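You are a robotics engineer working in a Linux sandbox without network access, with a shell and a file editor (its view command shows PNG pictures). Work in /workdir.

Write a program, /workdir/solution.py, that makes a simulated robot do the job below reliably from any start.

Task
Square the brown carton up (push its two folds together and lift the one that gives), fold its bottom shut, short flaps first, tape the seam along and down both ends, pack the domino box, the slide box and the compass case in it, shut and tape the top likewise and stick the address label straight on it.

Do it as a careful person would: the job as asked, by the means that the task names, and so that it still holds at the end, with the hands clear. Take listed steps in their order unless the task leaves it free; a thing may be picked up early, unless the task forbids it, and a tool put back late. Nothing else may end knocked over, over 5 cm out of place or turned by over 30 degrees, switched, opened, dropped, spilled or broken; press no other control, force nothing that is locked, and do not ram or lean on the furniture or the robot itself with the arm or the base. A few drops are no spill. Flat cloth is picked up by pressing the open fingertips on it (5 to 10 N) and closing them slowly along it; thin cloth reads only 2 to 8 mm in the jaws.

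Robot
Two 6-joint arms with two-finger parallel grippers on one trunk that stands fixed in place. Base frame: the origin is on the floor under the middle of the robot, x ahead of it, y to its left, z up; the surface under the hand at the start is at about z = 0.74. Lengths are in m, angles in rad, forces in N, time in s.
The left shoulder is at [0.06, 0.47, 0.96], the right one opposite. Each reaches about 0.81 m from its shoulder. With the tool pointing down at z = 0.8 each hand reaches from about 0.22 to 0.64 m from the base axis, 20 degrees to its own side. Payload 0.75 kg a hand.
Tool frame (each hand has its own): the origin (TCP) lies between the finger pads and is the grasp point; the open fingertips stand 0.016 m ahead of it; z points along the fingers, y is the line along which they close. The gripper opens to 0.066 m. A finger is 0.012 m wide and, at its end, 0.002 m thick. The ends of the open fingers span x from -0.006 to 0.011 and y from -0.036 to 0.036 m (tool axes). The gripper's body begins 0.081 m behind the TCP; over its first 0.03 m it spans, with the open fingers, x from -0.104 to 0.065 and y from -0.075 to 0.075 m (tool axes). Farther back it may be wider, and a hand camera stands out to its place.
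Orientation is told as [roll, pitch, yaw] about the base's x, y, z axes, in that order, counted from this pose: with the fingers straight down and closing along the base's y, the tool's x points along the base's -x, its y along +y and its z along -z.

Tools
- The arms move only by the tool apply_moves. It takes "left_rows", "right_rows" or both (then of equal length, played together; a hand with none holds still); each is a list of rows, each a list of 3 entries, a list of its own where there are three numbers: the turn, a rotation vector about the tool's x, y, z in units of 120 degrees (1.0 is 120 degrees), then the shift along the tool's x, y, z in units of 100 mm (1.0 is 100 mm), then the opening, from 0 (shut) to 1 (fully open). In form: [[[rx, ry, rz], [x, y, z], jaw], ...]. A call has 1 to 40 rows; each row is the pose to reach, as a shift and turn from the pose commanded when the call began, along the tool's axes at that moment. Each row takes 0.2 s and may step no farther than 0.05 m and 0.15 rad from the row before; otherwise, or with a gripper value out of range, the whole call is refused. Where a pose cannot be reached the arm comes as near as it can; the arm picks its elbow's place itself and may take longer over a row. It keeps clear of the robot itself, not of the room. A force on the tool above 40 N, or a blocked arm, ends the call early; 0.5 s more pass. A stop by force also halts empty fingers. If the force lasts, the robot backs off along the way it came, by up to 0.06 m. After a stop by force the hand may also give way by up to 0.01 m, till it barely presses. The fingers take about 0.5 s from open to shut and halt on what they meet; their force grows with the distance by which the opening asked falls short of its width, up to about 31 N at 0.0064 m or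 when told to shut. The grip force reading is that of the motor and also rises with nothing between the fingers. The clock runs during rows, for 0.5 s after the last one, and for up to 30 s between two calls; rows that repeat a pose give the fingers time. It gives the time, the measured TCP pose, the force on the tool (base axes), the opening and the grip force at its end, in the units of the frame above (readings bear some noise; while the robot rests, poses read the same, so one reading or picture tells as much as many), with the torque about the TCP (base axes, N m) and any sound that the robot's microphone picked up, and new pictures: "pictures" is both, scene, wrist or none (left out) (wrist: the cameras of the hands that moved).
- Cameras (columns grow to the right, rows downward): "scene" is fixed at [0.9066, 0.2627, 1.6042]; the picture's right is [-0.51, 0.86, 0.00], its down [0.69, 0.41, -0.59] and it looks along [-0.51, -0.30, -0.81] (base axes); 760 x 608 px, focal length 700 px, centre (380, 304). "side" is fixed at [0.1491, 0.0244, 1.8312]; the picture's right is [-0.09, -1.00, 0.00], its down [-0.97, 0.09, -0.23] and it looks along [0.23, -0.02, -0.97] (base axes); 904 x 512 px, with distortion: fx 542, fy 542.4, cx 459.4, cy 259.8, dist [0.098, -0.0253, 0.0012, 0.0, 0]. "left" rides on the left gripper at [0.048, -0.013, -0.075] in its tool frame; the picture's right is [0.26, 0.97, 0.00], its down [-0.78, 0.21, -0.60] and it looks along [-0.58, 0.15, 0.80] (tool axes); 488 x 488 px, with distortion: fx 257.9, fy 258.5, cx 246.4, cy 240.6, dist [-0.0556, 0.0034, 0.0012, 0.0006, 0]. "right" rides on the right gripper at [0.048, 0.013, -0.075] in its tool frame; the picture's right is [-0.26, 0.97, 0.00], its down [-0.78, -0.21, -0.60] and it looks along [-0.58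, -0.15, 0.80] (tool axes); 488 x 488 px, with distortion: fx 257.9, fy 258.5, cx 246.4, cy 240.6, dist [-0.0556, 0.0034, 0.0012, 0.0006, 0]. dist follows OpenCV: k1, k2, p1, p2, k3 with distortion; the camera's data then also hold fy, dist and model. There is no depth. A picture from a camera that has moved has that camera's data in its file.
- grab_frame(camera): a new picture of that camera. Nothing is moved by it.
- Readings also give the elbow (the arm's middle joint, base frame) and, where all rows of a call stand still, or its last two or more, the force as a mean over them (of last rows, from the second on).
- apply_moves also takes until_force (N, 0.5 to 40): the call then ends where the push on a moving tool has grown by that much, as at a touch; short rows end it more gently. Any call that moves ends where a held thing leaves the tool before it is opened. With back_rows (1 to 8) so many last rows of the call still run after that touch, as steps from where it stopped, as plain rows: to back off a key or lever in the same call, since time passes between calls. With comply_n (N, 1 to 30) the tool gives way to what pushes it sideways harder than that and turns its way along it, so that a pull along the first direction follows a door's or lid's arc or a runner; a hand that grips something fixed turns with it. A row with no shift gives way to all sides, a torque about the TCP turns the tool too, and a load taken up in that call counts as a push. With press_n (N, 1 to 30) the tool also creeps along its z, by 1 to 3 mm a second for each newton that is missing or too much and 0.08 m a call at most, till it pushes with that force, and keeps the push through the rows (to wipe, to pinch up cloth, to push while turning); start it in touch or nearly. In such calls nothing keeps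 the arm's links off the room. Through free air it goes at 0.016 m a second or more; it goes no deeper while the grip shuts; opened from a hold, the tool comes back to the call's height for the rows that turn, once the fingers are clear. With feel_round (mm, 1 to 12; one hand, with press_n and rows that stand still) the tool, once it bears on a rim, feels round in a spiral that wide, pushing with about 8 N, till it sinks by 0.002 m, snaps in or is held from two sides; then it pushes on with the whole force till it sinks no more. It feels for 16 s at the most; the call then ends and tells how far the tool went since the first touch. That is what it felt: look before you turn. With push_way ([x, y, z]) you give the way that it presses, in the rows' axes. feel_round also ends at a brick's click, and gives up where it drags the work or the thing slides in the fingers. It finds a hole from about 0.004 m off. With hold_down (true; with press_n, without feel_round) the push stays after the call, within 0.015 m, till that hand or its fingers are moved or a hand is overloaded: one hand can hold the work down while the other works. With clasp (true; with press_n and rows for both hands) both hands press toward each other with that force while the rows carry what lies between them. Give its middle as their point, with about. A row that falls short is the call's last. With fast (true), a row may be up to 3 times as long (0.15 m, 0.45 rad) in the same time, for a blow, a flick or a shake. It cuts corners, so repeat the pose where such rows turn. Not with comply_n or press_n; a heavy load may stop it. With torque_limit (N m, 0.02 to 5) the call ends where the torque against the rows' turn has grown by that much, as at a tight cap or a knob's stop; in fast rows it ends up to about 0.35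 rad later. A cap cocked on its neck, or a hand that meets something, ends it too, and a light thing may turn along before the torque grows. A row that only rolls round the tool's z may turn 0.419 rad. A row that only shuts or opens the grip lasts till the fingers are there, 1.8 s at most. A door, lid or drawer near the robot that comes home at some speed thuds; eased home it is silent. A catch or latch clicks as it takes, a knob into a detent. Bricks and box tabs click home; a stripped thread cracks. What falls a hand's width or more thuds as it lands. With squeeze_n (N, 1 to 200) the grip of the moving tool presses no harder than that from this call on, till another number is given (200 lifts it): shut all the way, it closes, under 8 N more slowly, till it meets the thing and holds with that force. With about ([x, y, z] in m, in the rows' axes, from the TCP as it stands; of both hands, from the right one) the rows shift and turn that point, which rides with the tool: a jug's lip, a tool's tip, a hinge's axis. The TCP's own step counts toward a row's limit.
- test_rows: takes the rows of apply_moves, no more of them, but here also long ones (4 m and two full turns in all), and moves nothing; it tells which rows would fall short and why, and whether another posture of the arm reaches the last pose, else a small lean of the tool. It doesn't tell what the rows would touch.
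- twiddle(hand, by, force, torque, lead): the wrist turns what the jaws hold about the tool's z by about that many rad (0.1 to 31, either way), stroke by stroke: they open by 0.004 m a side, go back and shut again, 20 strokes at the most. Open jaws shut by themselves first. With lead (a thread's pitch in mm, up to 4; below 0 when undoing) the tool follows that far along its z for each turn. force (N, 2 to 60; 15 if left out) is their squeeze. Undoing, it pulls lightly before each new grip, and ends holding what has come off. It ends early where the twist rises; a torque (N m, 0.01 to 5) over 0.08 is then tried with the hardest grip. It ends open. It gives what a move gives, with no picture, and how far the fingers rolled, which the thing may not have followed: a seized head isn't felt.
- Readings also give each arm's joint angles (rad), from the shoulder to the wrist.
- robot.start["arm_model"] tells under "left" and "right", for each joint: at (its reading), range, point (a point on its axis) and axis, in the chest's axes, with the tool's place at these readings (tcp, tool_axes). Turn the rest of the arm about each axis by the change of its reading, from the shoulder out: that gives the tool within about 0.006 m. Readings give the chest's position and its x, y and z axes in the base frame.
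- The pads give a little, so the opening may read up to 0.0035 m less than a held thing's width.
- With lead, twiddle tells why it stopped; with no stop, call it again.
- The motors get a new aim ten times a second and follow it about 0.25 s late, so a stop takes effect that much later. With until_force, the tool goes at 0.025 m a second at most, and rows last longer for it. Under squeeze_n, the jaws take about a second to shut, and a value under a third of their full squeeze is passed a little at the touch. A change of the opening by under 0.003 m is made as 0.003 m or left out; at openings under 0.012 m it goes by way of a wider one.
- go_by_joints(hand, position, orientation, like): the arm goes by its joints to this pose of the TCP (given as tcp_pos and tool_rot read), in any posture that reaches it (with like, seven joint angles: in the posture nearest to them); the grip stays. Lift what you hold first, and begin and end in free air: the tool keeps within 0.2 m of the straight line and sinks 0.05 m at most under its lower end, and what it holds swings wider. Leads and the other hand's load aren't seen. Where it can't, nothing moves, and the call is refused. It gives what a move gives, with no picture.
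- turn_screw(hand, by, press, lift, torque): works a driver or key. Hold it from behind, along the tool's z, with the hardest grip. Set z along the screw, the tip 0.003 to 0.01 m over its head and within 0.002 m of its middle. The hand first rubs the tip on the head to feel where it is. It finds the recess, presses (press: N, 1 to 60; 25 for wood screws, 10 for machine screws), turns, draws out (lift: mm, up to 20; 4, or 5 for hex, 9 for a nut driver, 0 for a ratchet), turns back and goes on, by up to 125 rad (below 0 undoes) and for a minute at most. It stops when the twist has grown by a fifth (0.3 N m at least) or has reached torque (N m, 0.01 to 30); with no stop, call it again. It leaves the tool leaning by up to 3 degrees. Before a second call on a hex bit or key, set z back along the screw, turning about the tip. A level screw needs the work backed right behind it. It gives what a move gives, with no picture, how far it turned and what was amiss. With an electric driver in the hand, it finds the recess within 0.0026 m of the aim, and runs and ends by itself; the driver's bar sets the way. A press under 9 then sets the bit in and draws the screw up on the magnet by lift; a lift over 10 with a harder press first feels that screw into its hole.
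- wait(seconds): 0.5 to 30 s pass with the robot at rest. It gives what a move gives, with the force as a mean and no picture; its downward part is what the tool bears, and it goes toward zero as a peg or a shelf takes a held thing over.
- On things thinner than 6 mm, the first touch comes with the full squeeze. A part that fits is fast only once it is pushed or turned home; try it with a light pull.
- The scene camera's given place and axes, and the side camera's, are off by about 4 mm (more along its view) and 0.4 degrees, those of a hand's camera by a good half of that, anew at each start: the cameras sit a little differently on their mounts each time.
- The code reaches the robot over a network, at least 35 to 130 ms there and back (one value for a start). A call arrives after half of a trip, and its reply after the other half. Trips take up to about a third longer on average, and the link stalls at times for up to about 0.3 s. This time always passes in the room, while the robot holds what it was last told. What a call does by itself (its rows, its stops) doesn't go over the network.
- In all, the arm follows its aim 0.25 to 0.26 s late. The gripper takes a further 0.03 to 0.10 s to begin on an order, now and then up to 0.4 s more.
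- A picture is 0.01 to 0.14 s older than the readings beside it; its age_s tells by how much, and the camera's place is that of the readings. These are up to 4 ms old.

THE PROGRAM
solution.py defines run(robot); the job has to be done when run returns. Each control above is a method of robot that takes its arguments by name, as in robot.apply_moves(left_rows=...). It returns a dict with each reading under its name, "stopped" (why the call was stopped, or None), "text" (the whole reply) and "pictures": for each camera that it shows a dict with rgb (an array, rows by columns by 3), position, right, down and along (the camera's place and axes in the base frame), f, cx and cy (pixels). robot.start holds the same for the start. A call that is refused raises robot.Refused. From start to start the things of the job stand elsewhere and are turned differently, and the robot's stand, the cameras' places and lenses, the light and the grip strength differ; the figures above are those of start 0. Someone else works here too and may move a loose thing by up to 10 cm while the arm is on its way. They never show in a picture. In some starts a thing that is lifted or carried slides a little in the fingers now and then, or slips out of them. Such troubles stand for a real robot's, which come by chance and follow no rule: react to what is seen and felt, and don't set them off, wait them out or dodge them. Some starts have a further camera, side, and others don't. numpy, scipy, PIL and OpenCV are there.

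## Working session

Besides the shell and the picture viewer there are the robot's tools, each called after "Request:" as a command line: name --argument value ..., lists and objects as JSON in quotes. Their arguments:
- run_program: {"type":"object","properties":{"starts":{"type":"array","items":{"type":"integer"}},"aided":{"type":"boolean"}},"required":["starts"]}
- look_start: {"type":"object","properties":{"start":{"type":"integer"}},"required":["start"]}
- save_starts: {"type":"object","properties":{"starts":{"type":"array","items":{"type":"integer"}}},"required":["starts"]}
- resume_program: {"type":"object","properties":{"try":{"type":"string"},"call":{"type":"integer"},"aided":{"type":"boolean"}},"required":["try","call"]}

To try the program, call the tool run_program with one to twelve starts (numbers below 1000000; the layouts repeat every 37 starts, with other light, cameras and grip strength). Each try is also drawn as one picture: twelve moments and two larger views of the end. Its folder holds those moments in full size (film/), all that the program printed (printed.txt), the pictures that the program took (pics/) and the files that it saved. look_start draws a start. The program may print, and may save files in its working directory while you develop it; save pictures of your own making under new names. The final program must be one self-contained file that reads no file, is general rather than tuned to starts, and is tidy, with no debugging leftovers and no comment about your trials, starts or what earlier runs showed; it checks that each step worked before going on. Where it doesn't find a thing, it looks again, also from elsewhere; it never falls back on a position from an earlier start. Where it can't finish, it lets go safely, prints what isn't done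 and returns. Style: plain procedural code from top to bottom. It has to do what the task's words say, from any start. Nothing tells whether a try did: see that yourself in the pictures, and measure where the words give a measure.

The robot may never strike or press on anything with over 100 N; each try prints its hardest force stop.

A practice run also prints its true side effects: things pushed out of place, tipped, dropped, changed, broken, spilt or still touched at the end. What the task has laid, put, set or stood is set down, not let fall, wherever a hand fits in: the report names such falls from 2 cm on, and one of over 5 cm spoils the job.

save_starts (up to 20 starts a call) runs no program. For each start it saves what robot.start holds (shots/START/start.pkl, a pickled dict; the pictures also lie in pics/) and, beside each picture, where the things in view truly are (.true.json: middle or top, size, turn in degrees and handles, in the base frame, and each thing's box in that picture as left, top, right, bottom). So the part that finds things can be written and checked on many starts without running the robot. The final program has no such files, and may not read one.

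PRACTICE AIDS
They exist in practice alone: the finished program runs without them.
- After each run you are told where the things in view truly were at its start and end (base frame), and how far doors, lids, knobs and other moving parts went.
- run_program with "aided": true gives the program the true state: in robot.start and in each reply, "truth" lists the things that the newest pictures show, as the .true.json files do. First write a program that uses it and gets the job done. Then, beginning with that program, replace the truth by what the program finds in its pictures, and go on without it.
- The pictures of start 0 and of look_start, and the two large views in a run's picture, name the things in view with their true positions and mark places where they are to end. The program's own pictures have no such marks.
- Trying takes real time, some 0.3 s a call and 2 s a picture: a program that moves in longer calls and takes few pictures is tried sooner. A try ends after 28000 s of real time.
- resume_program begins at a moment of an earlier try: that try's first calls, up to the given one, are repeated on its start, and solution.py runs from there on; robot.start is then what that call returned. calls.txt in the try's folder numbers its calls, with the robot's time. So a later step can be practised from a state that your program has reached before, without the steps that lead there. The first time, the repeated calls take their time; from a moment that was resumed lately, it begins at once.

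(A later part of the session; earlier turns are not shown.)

```bash
cd /workdir/dev; cat p2t_things.py p4_start.py p5_carton.py
```

```text
# -------------------------------------------------------- the other things

def tinted(low, high, least):
    """Test for a range of hues (degrees) with some saturation."""
    def colour(rgb):
        h, s, v = hsv(rgb)
        return ((h - low) % 360 < high - low) & (s > least) & (v > 0.12)
    return colour


def is_white(rgb):
    _, s, v = hsv(rgb)
    return (s < 0.17) & (v > 0.6)


def is_slate(rgb):
    return (rgb[..., 2] > 0.93 * rgb[..., 0]) & (rgb[..., 2] > 0.9 * rgb[..., 1]) & (hsv(rgb)[2] < 0.55)


def is_table(rgb):
    r, g, b = np.moveaxis(np.log(rgb + 1), -1, 0)
    return (r - g > 0.09) & (r - g < 0.3) & (g - b > 0.07) & (g - b < 0.3)


def cuboid(middle, half, rounding=0.0):
    """Corners of a block whose edges may be rounded."""
    ways = np.array([unit(np.array(w) + 1e-9) for w in np.ndindex(3, 3, 3) if max(w) == 2]) if rounding else np.zeros((1, 3))
    signs = np.array(list(np.ndindex(2, 2, 2))) * 2 - 1
    return (middle + signs[:, None] * (np.subtract(half, rounding) + rounding * ways)).reshape(-1, 3)


def drum(x, y, radius, low, high):
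    return np.array([[x + radius * np.cos(a), y + radius * np.sin(a), z] for a in np.radians(np.arange(0, 360, 10)) for z in (low, high)])


def printed(colour):
    return lambda rgb: colour(rgb) | is_white(rgb)


BOXES = {'domino box': (np.array([0.0625, 0.026, 0.018]), tinted(85, 165, 0.35)),
         'slide box': (np.array([0.05, 0.0275, 0.018]), tinted(41, 70, 0.45)),
         'compass case': (np.array([0.035, 0.028, 0.015]), tinted(335, 374, 0.3))}
is_blue, is_tape = tinted(195, 240, 0.3), tinted(18, 44, 0.58)
LABEL = np.array([0.031, 0.0475, 0.0001])

# Each thing: the height of its origin over the table, its coloured solids, and the blocks to keep off.
# The gun's x runs from its handle to its roller, the label's y into its feeder.
KINDS = {name: (half[2], [(cuboid(0, half), colour)], [(np.eye(4), half)]) for name, (half, colour) in BOXES.items()}
KINDS['tape gun'] = (0.029, [(drum(0.036, 0.0085, 0.054, -0.024, 0.024), is_tape), (drum(0.036, 0.0085, 0.036, 0, 0.025), is_blue),
                             (cuboid([-0.093, -0.017, 0], [0.06, 0.011, 0.016], 0.006), is_blue)],
                     [(pose([0.036, 0.0085, 0], rot(Z, a)), np.array([0.054, 0.0224, 0.029])) for a in (0, 45, 90, 135)]
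                     + [(pose([-0.085, -0.017, -0.006]), np.array([0.07, 0.012, 0.023])),
                        (pose([0.115, -0.035, 0]), np.array([0.04, 0.028, 0.029]))])
KINDS['label'] = (0.075, [(cuboid(0, LABEL), is_white), (cuboid([0, 0.037, -0.0375], [0.06, 0.055, 0.0365]), is_slate)],
                  [(pose([0, 0.035, -0.0375]), np.array([0.06, 0.059, 0.0375])), (np.eye(4), LABEL)])


def enters(eye, points, hull):
    """Whether the rays to the points go through a convex solid on their way."""
    start, slope = hull.equations[:, :3] @ eye + hull.equations[:, 3], (points - eye) @ hull.equations[:, :3].T
    share = -start / np.where(np.abs(slope) < 1e-12, 1e-12, slope)
    return np.where(slope < 0, share, 0).max(1) < np.where(slope >= 0, share, 0.985).min(1).clip(max=0.985)


def silhouette(parts):
    """The outline function of a body that is made of convex solids. Those without a colour come last and only hide the others."""
    hulls, tests = [ConvexHull(corners) for corners, _ in parts], [test for _, test in parts if test]

    def outline(poses, v, window):
        eye, found = apply(inv(poses[0]), v['T'][:3, 3]), []
        for k, hull in enumerate(hulls[:len(tests)]):
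            facing = hull.equations[:, :3] @ eye + hull.equations[:, 3] > 0
            for face, side in zip(*np.nonzero(facing[:, None] & ~facing[hull.neighbors])):
                a, b = hull.points[np.delete(hull.simplices[face], side)]
                count = int(np.linalg.norm(b - a) / max(0.002, 3 * np.linalg.norm(a - eye) / v['f'][0]) + 0.6)
                out = unit(np.cross(b - a, a - eye))
                out *= np.sign(out @ (a - hull.points.mean(0)))
                found += [np.r_[k, a + (i + 0.5) / count * (b - a), out, unit(b - a)] for i in range(count)]
        kind, local, outward, along = np.split(np.reshape(found, (-1, 10)), [1, 4, 7], 1)
        points = apply(poses[0], local)
        keep = inside(v, project(v, points), 2) & ((points - v['T'][:3, 3]) @ v['T'][:3, 2] > 0.01) & ~behind_arms(v, points)
        for k, hull in enumerate(hulls):
            keep &= (kind[:, 0] == k) | ~enters(eye, local, hull)
        if 'carton' in S['things']:
            keep &= hits(v['T'][:3, 3], points, *S['things']['carton']).min(1) > 1

        def colour(rgb):
            return np.choose(kind[keep].astype(int), [test(rgb) for test in tests])

        return np.zeros(keep.sum(), int), local[keep], outward[keep], along[keep], colour

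    return outline


def note_thing(name, T):
    S['place'][name] = T
    S['things'][name] = ([T @ P for P, _ in KINDS[name][2]], [half for _, half in KINDS[name][2]])


def fit_thing(name, views, centre, reach):
    """Look for a thing within reach of a place on the table; gives its pose, or None."""
    height, parts, _ = KINDS[name]
    layers = [(v, colour_votes(v, colour), [corners + height * Z for corners, own in parts if own is colour])
              for v in views for colour in dict.fromkeys(colour for _, colour in parts)]
    yaws = np.radians(np.arange(0, 180 if name in BOXES else 360, 12))
    x, y, yaw, _ = search(layers, centre, reach, yaws, 0.006)
    x, y, yaw, _ = search(layers, np.array([x, y]), 0.015, yaw + np.radians(np.arange(-12, 13, 3)), 0.003)
    return sharpen(name, views, planar(x, y, yaw, TABLE + height))


def sharpen(name, views, T, rise=0.0):
    """Fit a thing to its edges, at a height that may be off by about `rise`; gives its pose, or None if they aren't there."""
    parts = KINDS[name][1]
    place, spread, counts = refine(views, lambda x: planar(*x)[None], silhouette(parts[:1] if name == 'label' else parts),
                                   [*T[:2, 3], yaw_of(T), T[2, 3]], [0.003 if rise else 0.01] * 2 + [0.15, rise], [10, 5, 4, 3])
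    report_thing(name, views, place, spread, counts)  # DEV
    if spread[:2].max() < 0.002 and is_seen(counts):
        return planar(*place)


def is_seen(counts):
    """Whether some camera has found enough of the edges that it should see."""
    found, shown = counts.T
    return np.any((found > 20) & (found > 0.45 * shown))


# ----------------------------------------------------------- getting ready

def begin(robot):
    LINK.update(robot=robot, last=robot.start)
    for name, picture in robot.start['pictures'].items():
        if name not in LINK.get('without', ()):  # DEV
            S['cal'][name] = np.zeros(18 if name in HANDS else 6)
    for hand in HANDS:
        S['mount'][hand] = view(hand, robot.start['pictures'][hand])['told']
        S['jaw'][hand] = 1.0
        resync(hand)
    S['things']['board'] = ([pose([0.74, 0, 0.84], rot(Y, 30))], [np.array([0.07, 0.4, 0.2])])
    S['things']['unknown'] = ([pose([0.5, 0, TABLE])], [np.array([0.3, 0.7, 0.08])])


def survey_postures(hand, target, count):
    """Postures that show the target to the hand's camera and differ as much as can be."""
    rng, blocks, other, found = np.random.default_rng(1), obstacles(), other_arm(hand), []
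    for _ in range(20000):
        eye = target + rng.uniform([-0.2, -0.22, 0.17], [0.12, 0.22, 0.36])
        T = camera_on(hand, eye, target + rng.uniform(-0.05, 0.05, 3) * [1, 1, 0], rng.normal(size=3))
        found += [q for q in postures(hand, T) if margin(q) > 0.2 and q[4] > 0.35 and abs(q[3]) < 1.7
                  and clearance(hand, q, blocks, 1, other) > 0.025]
        if len(found) >= 150:
            break
    check(len(found) > count, 'the %s camera can not be brought to the carton' % hand)
    spaced = np.array(found) / np.std(found, 0)
    chosen = [0]
    while len(chosen) < count:
        chosen.append(cdist(spaced, spaced[chosen]).min(1).argmax())
    return sorted((found[k] for k in chosen), key=lambda q: q[5] + q[3])


def sight_flat_carton():
    """The fixed cameras' pictures of the flat carton, its place, and points on its face."""
    fixed = look(*fixed_cameras())
    *place, match = find_flat_carton(fixed)
    if match < 0.3:
        watch(np.array([0.42, 0, TABLE]), distance=0.42)
        *place, match = find_flat_carton(fixed + look(*HANDS))
        park()
    log('flat', np.array(place), match)  # DEV
    check(match > 0.15, 'the flat carton is not to be seen')
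    face = apply(planar(*place), lattice((-0.14, 0.14), (-0.08, 0.08), 0.008))
    for v in fixed:
        balance([v], face, CARD_COLOUR)
    return fixed, np.array(place), face


def learn_arms():
    """Find the flat carton and calibrate both arms and all cameras on it."""
    park()
    fixed, place, _ = sight_flat_carton()
    groups, places, todo = [fixed], [place], list(HANDS)
    while todo:
        own = []
        for q in survey_postures(todo[0], np.r_[places[-1][:2], TABLE], 11):
            travel(todo[0], q)
            own += look(todo[0])
        park(todo[0])
        fixed, place, face = sight_flat_carton()
        if np.all(np.abs(place - places[-1]) < [0.009, 0.009, 0.04]):
            balance(own, face, CARD_COLOUR)
            groups[-1] += own
            todo.pop(0)
        else:
            check(len(groups) < 4, 'the carton does not stay in place')
            groups.append(fixed)
            places.append(place)
    places, spread, counts = calibrate(groups, places, [40, 30, 20, 10, 5, 3, 3])
    log(places, ' '.join('%d/%d' % tuple(c) for c in counts), *[np.r_[np.degrees(S['cal'][h][:6]), S['cal'][h][6:9] * 1000].round(1) for h in HANDS], sep='\n')  # DEV
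    check(counts[:, 0].sum() > 0.5 * counts[:, 1].sum(), 'the cameras do not agree about the carton')
    note_carton(lying(*places[-1], FLAT[0]), FLAT)
    note_offset(places[-1])  # DEV


def map_table(views):
    """Outline of the part of the table that is seen, as the planes of its sides."""
    cell, middle = 0.01, np.array([0.45, 0.0])
    seen = sum(level_map(v, colour_votes(v, is_table), middle, 0.7, TABLE, cell) for v in views) > 0.5
    seen[:, :int((0.2 - middle[0] + 0.7) / cell)] = False
    cells = np.argwhere(cv2.morphologyEx(seen.astype(np.uint8), cv2.MORPH_OPEN, np.ones((4, 4))))[:, ::-1] * cell - 0.7 + middle
    feet = np.vstack([block_corners(*S['things'][name]).reshape(-1, 3)[:, :2] for name in KINDS])
    within = np.all((cells > feet.min(0) - 0.15) & (cells < feet.max(0) + 0.15), 1)
    S['table'] = ConvexHull(np.vstack([cells[within], feet])).equations


def find_things():
    views = look(*fixed_cameras(), *HANDS)
    for name in KINDS:
        side = -1 if name in ('tape gun', 'compass case') else 1
        find_thing(name, views, [(np.array([0.42, s * 0.3]), 0.28) for s in (side, -side)])
    del S['things']['unknown']
    S['home'] = S['place']['tape gun']
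    map_table(views)
    keep('things', pack_views(views))  # DEV


def find_thing(name, views, regions):
    """Look for a thing in these regions (middle, reach); failing that, again from elsewhere."""
    for attempt in range(3):
        for middle, reach in regions:
            T = fit_thing(name, views, middle, reach)
            if T is not None:
                if name in BOXES and name in S['place'] and T[:3, 0] @ S['place'][name][:3, 0] < 0:
                    T = T @ pose(R=rot(Z, 180))
                note_thing(name, T)
                return T
        check(attempt < 2, 'the %s is not to be seen' % name)
        middle = regions[0][0]
        hand = hand_for(middle)
        park(hand) if attempt else watch(np.r_[middle, TABLE], [hand], 0.3)
        views, regions = look(*fixed_cameras(), hand), [(middle, reach + 0.08) for middle, reach in regions]


def hand_for(point):
    return HANDS[int(point[1] < 0)]


def glance():
    """Note things that have been moved."""
    views = look(*fixed_cameras())
    for name, T in list(S['place'].items()):
        seen = fit_thing(name, views, T[:2, 3], 0.13)
        if seen is not None and gap(seen, T)[0] > 0.012:
            note_thing(name, seen)
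            note_moved(name, T)


def note_moved(name, before):
    """Where someone else has put the gun is where it belongs from then on."""
    if name == 'tape gun' and gap(before, S['place'][name])[0] > 0.02:
        S['home'] = S['place'][name]


def approach(hand, name, plan, jaw):
    """Go to the start of a planned path to a thing and look at it; plan anew where it has been moved."""
    for _ in range(4):
        before = S['place'][name]
        mark, q, path = plan(before)
        check(mark > 0, 'the %s hand has no room to take the %s' % (hand, name))
        travel(hand, q[0], jaw, 0.012)
        views = look(*fixed_cameras(), hand)
        now = find_thing(name, views, [(before[:2, 3], 0.13)])
        note_moved(name, before)
        distance, angle = gap(before, now)
        if distance < 0.012 and angle < 0.12:
            close = sharpen(name, views[-1:], now, 0.005 * (name == 'label'))
            note_thing(name, now if close is None else close)
            return [S['place'][name] @ inv(before) @ T for T in path]
    raise Failed('the %s does not stay in place' % name)


# ------------------------------------------------------ finding the carton

def note_carton(T, shape=None):
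    S['carton'] = T
    if shape is not None:
        S['shape'] = np.array(shape, float)
    S['things']['carton'] = (plates(T, S['shape']), PLATES)


def on_table(T, lift=0.0, shape=None):
    lowest = block_corners(plates(T, S['shape'] if shape is None else shape), PLATES)[..., 2].min()
    return shifted(T, (TABLE + lift - lowest) * Z)


def fit_carton(views, T, shape, doubt, reach=0.0):
    """Fit the carton's pose, and its shape within the doubt (degrees) about each angle; with a reach, search for it first."""
    lower, upper = (slice(5, 9), slice(1, 5))[::1 if T[2, 2] > 0 else -1]
    doubt = np.array(doubt, float)
    if abs(T[2, 2]) > 0.9:
        doubt[lower] = 0.5 * (shape[lower] < 1)
        doubt[upper][1::2] *= shape[upper][::2].max() < 1.4
    if reach:
        solids = block_corners(plates(T, shape), PLATES) - np.r_[T[:2, 3], TABLE]
        layers = [(v, colour_votes(v, is_card), solids) for v in views if v['name'] not in HANDS]
        x, y, yaw, _ = search(layers, T[:2, 3], reach, np.radians(np.arange(-44, 45, 4)), 0.005)
        T = pose([x, y, T[2, 3]], turn(yaw * Z) @ T[:3, :3])

    def placed(x):
        return pose(T[:3, 3] + x[:3], turn(x[3:6]) @ T[:3, :3])

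    sigma = np.r_[0.01, 0.01, 0.0015, 0.008, 0.008, 0.06, np.radians(doubt)]
    x, spread, counts = refine(views, lambda x: plates(placed(x), x[6:]), carton_outline, np.r_[np.zeros(6), shape], sigma,
                               [16, 12, 8, 5, 3, 3])
    report_carton(views, placed(x), x[6:], spread, counts)  # DEV
    return counts[:, 0].sum() / (counts[:, 1].sum() + 20), placed(x), x[6:]


def flap_support(v, votes, poses, flap):
    """How well a picture bears a flap out: by its edges, and by card where it is and nothing else would be."""
    T, eye = poses[flap], v['T'][:3, 3]
    body, *edges, colour = carton_outline(poses, v, 4)
    own = (body == flap) & (np.abs(edges[0][:, 1] + np.sign(7.5 - flap) * FLAP / 2) > 0.015)
    local, outward, along = (a[own] @ T[:3, :3].T for a in edges)
    pixels, _, found, shown = find_edges(v, local + T[:3, 3], outward, along, colour, 4)
    miss = np.linalg.norm(pixels - project(v, local + T[:3, 3]), axis=1)
    face = apply(T, lattice((-1, 1), (-1, 1), 0, 10) * (PLATES[flap] - 0.005))
    others, pixels = hits(eye, face, np.delete(poses, flap, 0), np.delete(PLATES, flap, 0)).min(1), project(v, face)
    card = sample(votes, pixels) * inside(v, pixels) * (others > 1)
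    area = np.where(np.isinf(others), card, np.minimum(card, 0)).sum() * abs(unit(eye - T[:3, 3]) @ T[:3, 2])
    return np.sum(found * np.exp(-(miss / 3) ** 2)) - 0.3 * shown.sum() + area


def read_flaps(views):
    """Try all angles for each upper flap, and note those that the pictures bear out best."""
    votes = [colour_votes(v, is_card) for v in views]
    for flap in upper_flaps():
        angles, scores = np.r_[np.degrees(S['shape'][flap - 3]), -20:100:4], []
        for angle in angles:
            poses = plates(S['carton'], np.where(np.arange(9) == flap - 3, np.radians(angle), S['shape']))
            scores.append(sum(flap_support(v, seen, poses, flap) for v, seen in zip(views, votes)))
        log('   flap', flap, *['%d:%.0f' % (angles[k], scores[k]) for k in [0, *np.argsort(scores)[:-4:-1]]])  # DEV
        if max(scores) > scores[0] + 6:
            set_flaps([flap], [angles[np.argmax(scores)]])


def free_hands():
    return [hand for hand in HANDS if hand not in S['load']]


def see_carton(doubt=(2,) + (4,) * 8, guesses=(), flaps=False):
    """Look at the carton from where the hands are and note how it is. Gives the share of its edges that were found."""
    views = look(*fixed_cameras(), *free_hands())
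    best = fit_carton(views, S['carton'], S['shape'], doubt)
    for T, shape in [(S['carton'], S['shape']), *guesses]:
        if best[0] < (0.7 if guesses else 0.55):
            best = max(best, fit_carton(views, T, shape, doubt, 0.13), key=lambda fit: fit[0])
    keep('fit', pack_views(views))  # DEV
    if flaps and best[0] > 0.25:
        note_carton(*best[1:])
        read_flaps(views)
        best = fit_carton(views, S['carton'], S['shape'], doubt)
    if best[0] > 0.35:
        note_carton(*best[1:])
    return best[0]


def find_carton(doubt=(6,) + (6,) * 8, guesses=(), flaps=False):
    """Stand back and look at the carton from both sides."""
    for distance in (0.36, 0.45):
        watch(S['carton'][:3, 3], free_hands(), distance)
        if see_carton(doubt, guesses, flaps) > 0.35:
            return
    raise Failed('the carton is not as it should be')


def meet_carton(prepare, doubt=(2,) + (4,) * 8):
    """Let the hands go to the carton and look at it; begin anew where it has been moved. Gives the hands' paths."""
    for _ in range(4):
        before = S['carton']
        paths = prepare()
        if see_carton(doubt) < 0.3:
            find_carton()
            continue
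        distance, angle = gap(before, S['carton'])
        if distance < 0.012 and angle < 0.08:
            change = S['carton'] @ inv(before)
            change = planar(*(S['carton'] - planar(0, 0, yaw_of(change)) @ before)[:2, 3], yaw_of(change), 0)
            return [[change @ T for T in path] for path in paths]
    raise Failed('the carton does not stay in place')


def deck():
    """Frame on the middle of the carton's upper opening: x across it away from the robot, y along it to the left."""
    T = S['carton']
    return pose(T[:3, 3] + (HEIGHT / 2 + CARD / 2) * Z, frame(Z, T[:3, 0] * np.sign(T[:3, 0] @ [-0.5, 1, 0])))


def upper_flaps():
    """Plate numbers of the upper flaps: near, far, right and left."""
    normals = plates(S['carton'], S['shape'])[:4, :3, 2] @ deck()[:3, :2]
    return (4 if S['carton'][2, 2] > 0 else 8) + np.c_[normals.argmin(0), normals.argmax(0)].ravel()


def set_flaps(flaps, angles):
    shape = S['shape'].copy()
    shape[np.array(flaps) - 3] = np.radians(angles)
    note_carton(S['carton'], shape)


def around(*touched):
    """The obstacles without these plates of the carton."""
    poses, halves = obstacles(['carton'])
    return tuple(np.concatenate([a, np.delete(b, touched, 0)]) for a, b in zip((poses, halves), S['things']['carton']))
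```

```bash
cd /workdir/dev; cat p6_room.py dev_rt.py
```

```text
# ------------------------------------------------------------- making room

SITE, STAND = np.array([0.362, -0.015]), np.array([0.35, -0.025])
ALONG, TURNED = np.radians(90), np.radians(157)
FOLD = (LENGTH + BREADTH) / 2
GUN_GRASP = pose([-0.058, -0.017, -0.008], DOWN @ rot(Z, 180))
# Where each box goes in the carton: across it, along it, the height of its foot and its tilt in degrees.
STOWAGE = {'domino box': (0.003, -0.033, 0.762, -8), 'slide box': (0.015, 0.033, 0.762, 8), 'compass case': (0.02, 0, 0.788, 0)}


def gun_grasps(gun):
    """Ways to the gun's handle, and on along the arc on which it swings down against the hand."""
    paths = []
    for yaw in (0, -5, 5, -10, 10):
        T = gun @ pose(GUN_GRASP[:3, 3], rot(Z, yaw) @ GUN_GRASP[:3, :3])
        arc = [shifted(T, 0.2 * np.sin(a) * Z + 0.2 * (1 - np.cos(a)) * T[:3, 0]) for a in np.radians([0, 15, 30, 45, 58])]
        paths.append([shifted(T, 0.08 * Z)] + arc)
    return paths


def plan_gun(gun, count=6):
    blocks = obstacles(['tape gun', 'table'])
    options = [choose('right', [path[:count]], blocks, 0.8) for path in gun_grasps(gun)]
    return max(options, key=lambda option: min(option[0], 0.1))


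def box_grasp(name, along, lean):
    """Tool pose in a box's frame, with the fingers down its long sides."""
    return tip([along, 0, BOXES[name][0][2] - 0.014], rot(Y, -lean) @ DOWN)


def plan_packing(name, T):
    options = [(plan_box(name, T, [box_grasp(name, 0.043 - STOWAGE[name][0], lean)]), lean) for lean in (28, 22, 34)]
    return max(options, key=lambda option: min(option[0][0], 0.15))[0]


def plan_box(name, T, grasps):
    blocks = obstacles([name])
    paths = [[shifted(T @ pose(R=rot(Z, half)) @ G, d * Z) for d in (0.06, 0)] for G in grasps for half in (0, 180)]
    return choose(hand_for(T[:3, 3]), paths, blocks, 1)


def handy(name, T):
    """Whether a thing can be taken from this place while the carton stands at its site."""
    if name == 'tape gun':
        S['things']['site'] = ([planar(*SITE, TURNED)], [np.array([0.12, 0.085, 0.2])])
        mark = plan_gun(T)[0]
    else:
        S['things']['site'] = ([planar(*SITE, ALONG)], [np.array([0.125, 0.09, 0.18])])
        mark = plan_packing(name, T)[0]
    del S['things']['site']
    return mark > 0.06


def balls_over(T, half, radius):
    """Balls that cover the footprint of a block."""
    spans = [np.linspace(-h, h, int(h / radius) + 2) for h in half[:2]]
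    points = apply(T, np.stack(np.meshgrid(*spans, [0]), -1).reshape(-1, 3))
    return np.c_[points[:, :2], np.full((len(points), 2), [TABLE + 0.015, radius])]


def thing_balls(name, T, radius):
    return np.vstack([balls_over(T @ P, half, radius) for P, half in KINDS[name][2]])


def room_of(name, T, zone):
    """Distance of a thing in some pose from a zone that is given as balls."""
    blocks = np.array([T @ P for P, _ in KINDS[name][2]]), np.array([half for _, half in KINDS[name][2]])
    return distances(zone[:, :3], zone[:, 3], blocks).min()


def site_zone():
    return np.vstack([[*SITE, TABLE + 0.025, 0.156], balls_over(planar(*STAND, ALONG), [0.13, 0.078], 0.012)])


def free_place(name, zone, ignore=()):
    """The nearest pose on the table for a thing, outside the zone and clear of the other things."""
    now = S['place'][name]
    others = [thing_balls(n, T, 0.008 if name == 'tape gun' else 0.02) for n, T in S['place'].items() if n not in (name, *ignore)]
    zone = np.vstack([zone, *others])
    places = [(x, y) for x in np.arange(0.27, 0.6, 0.015) for y in np.arange(0.12, 0.6, 0.015) * np.sign(now[1, 3])]
    for x, y in sorted(places, key=lambda p: np.hypot(*(p - now[:2, 3]))):
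        for yaw in (0,) if name == 'tape gun' else (0, 0.5, -0.5, 1, -1, 1.5):
            T = planar(x, y, yaw_of(now) + yaw, now[2, 3])
            foot = thing_balls(name, T, 0.05)[:, :2]
            if np.max(foot @ S['table'][:, :2].T + S['table'][:, 2]) < 0 and room_of(name, T, zone) > 0.006 and handy(name, T):
                return T
    raise Failed('there is no free place for the %s' % name)


def note_held(hand, name, balls):
    S['rest'][name], S['held'][hand], S['load'][hand] = S['place'].pop(name), name, balls
    if name != 'label':
        del S['things'][name]


def unload(hand):
    for key in ('held', 'load', 'point', 'weight'):
        S[key].pop(hand, None)


def take_box(name, plan):
    """Grasp a box and lift it; gives the hand."""
    hand, half = hand_for(S['place'][name][:3, 3]), BOXES[name][0]
    above, T = approach(hand, name, plan, 1)
    for goal, step in ((shifted(T, 0.022 * Z), 0.015), (T, 0.008)):
        move(**{hand: goal}, step=step)
        settle(**{hand: goal}, tries=2)
    grip(**{hand: 0}, rest=5)
    check(holds(hand, 2 * half[1]), 'the %s is not between the fingers' % name)
    S['box grasp'] = inv(S['place'][name]) @ T
    note_held(hand, name, np.c_[apply(inv(S['box grasp']), np.outer(np.linspace(-1, 1, 5), X * (half[0] - 0.02))), [0.033] * 5])
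    move(**{hand: above}, step=0.012)
    return hand


def see_box(hand):
    """Note how the box lies between the fingers. Gives how far it has slid and turned in them."""
    name, T, G = S['held'][hand], tool(hand), S['box grasp']
    check(holds(hand, 2 * BOXES[name][0][1]), 'the %s has slipped out of the hand' % name)

    def grasp(x):
        return G @ pose(x[:3], turn(x[3] * Y))

    views = look(*fixed_cameras(), hand)
    fits = [refine(views, lambda x: (T @ inv(grasp(x)))[None], silhouette(KINDS[name][1]), [0, 0, 0, angle], [0.006, 0.002, 0.006, 0.15],
                   [30, 20, 12, 8, 5, 3]) for angle in (0, 0.3, -0.3)]
    x, _, counts = max(fits, key=lambda fit: fit[2][:, 0].sum())
    t = true_pose(name); log('  BOX', name, np.round(x * [1000, 1000, 1000, 57.3], 1), ' '.join('%d/%d' % tuple(c) for c in counts), t and np.round(1000 * ((T @ inv(grasp(x)))[:3, 3] - t['centre'] - off())))  # DEV
    keep('box', dict(pack_views(views), G=G, name=name, hand=hand, T=T))  # DEV
    if is_seen(counts):
        S['box grasp'] = grasp(x)
    return gap(G, S['box grasp'])


def put_box(hand, goal):
    """Set the box in the hand down on the table."""
    name = S['held'][hand]
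    see_box(hand)
    paths = [[shifted(goal @ pose(R=rot(Z, a)) @ S['box grasp'], d * Z) for d in (0.06, 0.002)] for a in (0, 180)]
    _, q, path = choose(hand, paths, obstacles(), 0.85, first=-1)
    check(q is not None, 'the %s can not be put down' % name)
    travel(hand, q[0], None, 0.012)
    move(**{hand: path[1]}, step=0.01)
    settle(**{hand: path[1]}, tries=1)
    unload(hand)
    note_thing(name, goal)
    grip(**{hand: 1})
    move(**{hand: path[0]}, step=0.015)
    find_thing(name, look(*fixed_cameras(), hand), [(goal[:2, 3], 0.05), (goal[:2, 3], 0.3)])


def holds(hand, size):
    return abs(width(hand) - size + 0.0015) < 0.007


def shift_box(name, goal):
    grasps = [box_grasp(name, along * (BOXES[name][0][0] - 0.018), lean) for along in (0, 1, -1) for lean in (0, 20, 40, -20)]

    def plan(T):
        options = [(plan_box(name, T, [G]), plan_box(name, goal, [G])[0], G) for G in grasps]
        return max(options, key=lambda o: min(o[0][0], o[1], 0.25) - abs(o[2][0, 3]))[0]

    put_box(take_box(name, plan), goal)


def shift_gun(goal):
    """Slide the gun over the table by its handle."""
    above, T = approach('right', 'tape gun', lambda gun: plan_gun(gun, 2), 0.8)
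    move(right=T, step=0.015)
    settle(right=T)
    grip(right=0, rest=5)
    check(holds('right', 0.022), 'the tape gun can not be grasped')
    end = min((goal @ pose(GUN_GRASP[:3, 3], rot(Z, yaw) @ GUN_GRASP[:3, :3]) for yaw in range(-20, 21, 5)),
              key=lambda E: gap(E, goal @ GUN_GRASP)[1] + (10 if follow('right', [E]) is None else 0))
    move(right=end, step=0.01)
    note_thing('tape gun', goal)
    grip(right=0.8)
    move(right=shifted(end, 0.08 * Z), step=0.02)
    find_thing('tape gun', look(*fixed_cameras(), 'right'), [(goal[:2, 3], 0.1)])


def flat_place():
    return planar(*S['carton'][:2, 3], yaw_of(S['carton']))


def flat_zone(start, goal):
    """Balls over all the room that sliding and squaring the flat carton takes."""
    balls = [balls_over(between(start, goal, t), [FOLD - 0.008, HEIGHT / 2 + FLAP - 0.008], 0.012) for t in (0.3, 0.65, 1)]
    balls.append(balls_over(goal @ pose([slide_of(goal) - BREADTH / 2, 0, 0]), [LENGTH / 2, HEIGHT / 2 + FLAP - 0.008], 0.012))
    for hand, T, (_, opening) in zip(HANDS, at_folds(goal, 2, 0, 0.008), fold_jaws(2)):
        q = min(postures(hand, T), key=lambda q: -q[4])
        centres, radii = arm_balls(hand, q, opening)
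        balls.append(np.c_[centres, radii + 0.002])
    return np.vstack(balls)


def choose_flat_site():
    """Where to square the carton with the least to be moved out of the way, and the zone to be clear."""
    start, options = flat_place(), []
    for x, y, yaw in [(x, y, yaw) for x, yaw in ((0.458, -90), (0.47, -90), (0.455, -82), (0.44, -82)) for y in np.arange(-0.08, 0.1, 0.01)]:
        goal = planar(x, y, np.radians(yaw))
        zone = flat_zone(start, goal)
        rooms = {name: room_of(name, T, zone) for name, T in S['place'].items()}
        cost = sum({'label': 9, 'tape gun': 2}.get(name, 1) for name, room in rooms.items() if room < 0)
        cost += 300 * max(0, 0.008 - rooms['label']) + 5 * abs(y - 0.04) + 5 * abs(x - 0.458) + 0.02 * abs(yaw + 90)
        options.append((cost, goal, zone))
    return min(options, key=lambda option: option[0])[1:]


def clear_zone(zone, keep_off=np.zeros((0, 4))):
    """Move the boxes and the gun out of a zone, and to where they are easily taken."""
    def astray(name):
        return name in S['place'] and (room_of(name, S['place'][name], zone) < 0 or not handy(name, S['place'][name]))

    gun = S['place'].get('tape gun')
    goal = free_place('tape gun', np.vstack([zone, keep_off]), ['compass case']) if astray('tape gun') else None
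    if goal is not None:
        zone = np.vstack([zone] + [thing_balls('tape gun', between(gun, goal, t), 0.012) for t in (0.5, 1)])
    for name in ('compass case', 'slide box', 'domino box'):
        if astray(name):
            shift_box(name, free_place(name, np.vstack([zone, keep_off])))
    if goal is not None:
        shift_gun(goal)


def make_room():
    S['flat site'], zone = choose_flat_site()
    log('site', S['flat site'][:2, 3], np.degrees(yaw_of(S['flat site'])))  # DEV
    clear_zone(np.vstack([zone, site_zone()]), balls_over(flat_place(), [FOLD, HEIGHT / 2 + FLAP], 0.012))

# ---- DEV runtime
import sys, pickle, base64, time, traceback
np.set_printoptions(precision=4, suppress=True, linewidth=220)
def log(*a, **k):
    with open('log.txt', 'a') as f: print(*a, file=f, **k)
def after_call(name, r):
    S['n'] = S.get('n', 0) + 1
    if name != 'grab_frame': LINK.pop('truth', None)
    if r.get('truth') is not None: LINK.setdefault('truth', {}).update({t['name']: t for t in r['truth']})
    if name == 'grab_frame': return
    s = '#%d t=%.0f' % (S['n'], r['time_s'])
    for h in HANDS:
        if h in S['aim'] and LINK.get('was' + h) is not S['aim'][h]:
            LINK['was' + h] = S['aim'][h]
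            M, C = tool(h), aimed(h)
            LINK.setdefault('raw', []).append((h, joints(h), S['cmd'][h], r[h + '_wrist_force'], r[h + '_ft_torque'], S['aim'][h]))
            s += ' | %s %s e%s r%s F%s w%.1f' % (h[0], np.round(M[:3, 3], 3), np.round((M[:3, 3] - C[:3, 3]) * 1000).astype(int), np.round(np.degrees(rotvec(M[:3, :3] @ C[:3, :3].T)), 1), np.round(r[h + '_wrist_force']).astype(int), r[h + '_width'] * 1000)
    if r['stopped']: s += ' STOP ' + str(r['stopped'])[:110]
    extra = [l for l in r['text'].split('\n') if not l.startswith(('stops so far', 'stopped in', 'left_', 'right_', 'chest', 'time_s', 'left joints', 'right joints'))]
    for l in extra:
        if l.startswith('heard'): LINK.setdefault('heard', []).append(l[7:])
    if LINK.get('quiet') == 2: extra = [l for l in extra if not l.startswith('heard')]
    if not LINK.get('quiet') or r['stopped'] or extra: log(' '.join(s.split()), *extra)
def mark(name):
    log('== MARK', name, S.get('n', 0))
    S['last'] = {k: v for k, v in LINK['last'].items() if k not in ('pictures', 'truth')}
    pickle.dump(S, open('mark_%s.pkl' % name, 'wb'))
def show(*names):
    T = LINK.get('truth', {})
    now = lambda n: '%.0f' % T['brown carton ' + n]['now'] if 'brown carton ' + n in T else '?'
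    for n, t in T.items():
        if any(k in n for k in names) and 'now' not in t and 'centre' in t and n != 'brown carton': log('     T', n, t['centre'], 'yaw', t['yaw'], 'tilt', t['tilt'], t['foot_top_z'])
    if 'carton' in names and T:
        t = T.get('brown carton')
        log('     C', *([t['centre'], 'yaw', t['yaw'], 'tilt', t['tilt']] if t else []), 'corner', now('left wall'), now('right wall'), *[e + ' ' + ','.join(now('%s %s flap' % (w, e)) for w in ('front', 'right', 'back', 'left')) for e in ('bottom', 'top')])
def peek(*names, cam='side'):
    v = look(cam); show('carton', *names); return v[0]
def keep(name, x):
    LINK['kept'] = LINK.get('kept', 0) + 1
    pickle.dump(x, open('keep_%03d_%s.pkl' % (S.get('n', 0), name), 'wb'))
def true_carton():
    """carton frame from the truth: front wall's middle, and flap pivots"""
    T = LINK.get('truth', {}); g = lambda n: T.get('brown carton ' + n)
    out = {}
    for k, n in enumerate(['front', 'right', 'back', 'left']):
        for e, (end, off) in enumerate((('bottom', 4), ('top', 8))):
            t = g('%s %s flap' % (n, end))
            if t: out[off + k] = (np.array(t['centre']), t['now'])
    return out
def report_carton(views, T, shape, spread, counts):
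    P = plates(T, shape); tr = true_carton(); e = ''
    if tr:
        C = np.array([c for c, a in tr.values()]) + off()
        E = min((np.array([P[k - k % 4 + (k + r) % 4][:3, 3] for k in tr]) - C for r in (0, 2)), key=lambda E: np.abs(E).sum()) * 1000
        e = 'err %s dev %s' % (np.round(E.mean(0)).astype(int), np.round(np.abs(E - E.mean(0)).max(0)).astype(int))
    log('  FIT', np.round(T[:3, 3], 3), 'yaw %.0f' % np.degrees(yaw_of(T)), ','.join('%.0f' % a for a in np.degrees(shape)), '%.2f' % (counts[:, 0].sum() / (counts[:, 1].sum() + 20)), ' '.join('%d/%d' % tuple(c) for c in counts), e)
def heard():
    h = LINK.pop('heard', []); return ','.join(h)
TRUE_NAME = {'tape gun': 'blue tape gun', 'label': 'address label'}
def report_thing(name, views, place, spread, counts):
    t = LINK.get('truth', {}).get(TRUE_NAME.get(name, name)); e = ''
    if t: e = 'err %s %.1f' % (np.round((place[:2] - t['centre'][:2] - off()[:2]) * 1000, 1), (np.degrees(place[2]) - t['yaw'] + 90) % 180 - 90 if name in BOXES else (np.degrees(place[2]) - t['yaw'] + 180) % 360 - 180)
    log('  THING %-12s' % name, np.round(place[:2], 3), '%.0f' % np.degrees(wrap(place[2])), e, 'spread', np.round(spread[:2] * 1000, 1), ' '.join('%d/%d' % tuple(c) for c in counts))
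def off(): return S.get('off', np.zeros(3))
def note_offset(place):
    t = LINK.get('truth', {}).get('brown carton')
    if t:
        S['off'] = np.r_[apply(planar(*place), [-0.075, 0, 0])[:2] - t['centre'][:2], 0]; log('OFF', S['off'] * 1000, 'yaw', round(np.degrees(place[2]) - t['yaw'], 1))
def pack_views(views): return dict(views=[{k: (x.astype(np.float16) if k == 'rgb' else x) for k, x in v.items() if k != 'soft'} for v in views], truth=LINK.get('truth'), S={k: x for k, x in S.items() if k != 'last'})
def true_pose(name):
    t = LINK.get('truth', {}).get(TRUE_NAME.get(name, name))
    return t
def report_held(name, hand, G, views, spread, counts):
    t = true_pose(name); e = ''; T = tool(hand) @ inv(G)
    if t:
        e = 'err(tool) %s' % np.round(tool(hand)[:3, :3].T @ (T[:3, 3] - t['centre'] - off()) * 1000, 1)
        if 'handles' in t:
            v = tool(hand)[:3, :3].T @ (np.array(t['centre']) - t['handles'][0]); e += ' true lam %.1f' % np.degrees(np.arctan2(v[2], v[0]))
    log('  HELD', name, np.round(G[:3, 3] * 1000, 1), 'lam %.1f' % np.degrees(np.arctan2(G[0, 2], abs(G[0, 0]))), e, 'spread', np.round(spread[[0, 2, 4]] * [1000, 1000, 57], 1), ' '.join('%d/%d' % tuple(c) for c in counts))
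    keep('held', dict(pack_views(views), G=G, name=name, hand=hand, T=tool(hand)))
def report_gun(views, g, spread, counts):
    t = true_pose('tape gun'); T = tool('right') @ inv(gun_grip(g)); e = ''; D = inv(deck())
    if t:
        c, h = apply(inv(T), t['centre'] + off()), apply(inv(T), t['handles'][0] + off())
        v = c - h; yaw = np.arctan2(v[1], v[0]) - np.arctan2(0.017, 0.093); pit = np.arctan2(-v[2], np.hypot(v[0], v[1]))
        e = 'true %s' % np.round(apply(D @ T @ pose(c, turn([0, 0, yaw]) @ turn([0, pit, 0])), ROLLER) * 1000).astype(int)
    x = (D @ T)[:3, 0]
    log('  GUN', np.round(g[:3] * 1000).astype(int), np.degrees(g[3:]).round(1), 'at', np.round(apply(D @ T, ROLLER) * 1000).astype(int), e, 'lean %.0f' % np.degrees(np.arctan2(-x[1], -x[2])),
        'F', np.round(D[:3, :3] @ LINK['last']['right_wrist_force']).astype(int), 'w%.1f' % (1000 * width('right')), ' '.join('%d/%d' % tuple(c) for c in counts), heard())
    keep('gun', dict(pack_views(views), g=g, T=tool('right')))
def dev_run(robot, first, last, resume=None, without=()):
    import zlib
    LINK.update(quiet=2, without=without)
    try:
        if resume:
            S.update(pickle.loads(zlib.decompress(base64.b64decode(resume)))); LINK.update(robot=robot, last=robot.start)
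            if not isinstance(S['rest'], dict): S['rest'] = {'tape gun': S['rest']}
            if 'tape gun' in S['place']: S.setdefault('home', S['place']['tape gun'])
            if 'left_tcp_pos' not in robot.start: LINK['last'] = S['last']
        else: begin(robot)
        if 'experiment' in globals(): return experiment(robot)
        for k in range(first, last + 1):
            t0 = time.time(); persist(STEPS[k][1]); h = heard()
            log('STEP', k, STEPS[k][0], 'done t=%.0f' % LINK['last']['time_s'], 'real %.0f' % (time.time() - t0), h[:80]); mark(str(k + 1))
    except Exception as e:
        log('FAIL', traceback.format_exc()[-700:]); print('FAIL', repr(e)[:200])
        try: look(*fixed_cameras(), *HANDS); show('carton')
        except Exception: pass
def gun_truth(what):
    if 'off' not in S: return log('  ', what, heard())
    look('scene'); t = true_pose('tape gun')
    if not t: return log('  ', what, heard())
    T = tool('right') @ inv(gun_grip(S['grasp'])); D = inv(deck())
    c, h = apply(inv(T), t['centre'] + off()), apply(inv(T), t['handles'][0] + off())
    v = c - h; yaw = np.arctan2(v[1], v[0]) - np.arctan2(0.017, 0.093); pit = np.arctan2(-v[2], np.hypot(v[0], v[1]))
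    W = D @ T @ pose(c, turn([0, 0, yaw]) @ turn([0, pit, 0]))
    log('  ', what, np.round(apply(W, ROLLER) * 1000).astype(int), 'tw %.1f p %.1f' % (np.degrees(yaw + S['grasp'][4]), np.degrees(pit)), 'tilt', t['tilt'], 'F', np.round(D[:3, :3] @ LINK['last']['right_wrist_force']).astype(int), 'w%.1f' % (1000 * width('right')), heard())
```

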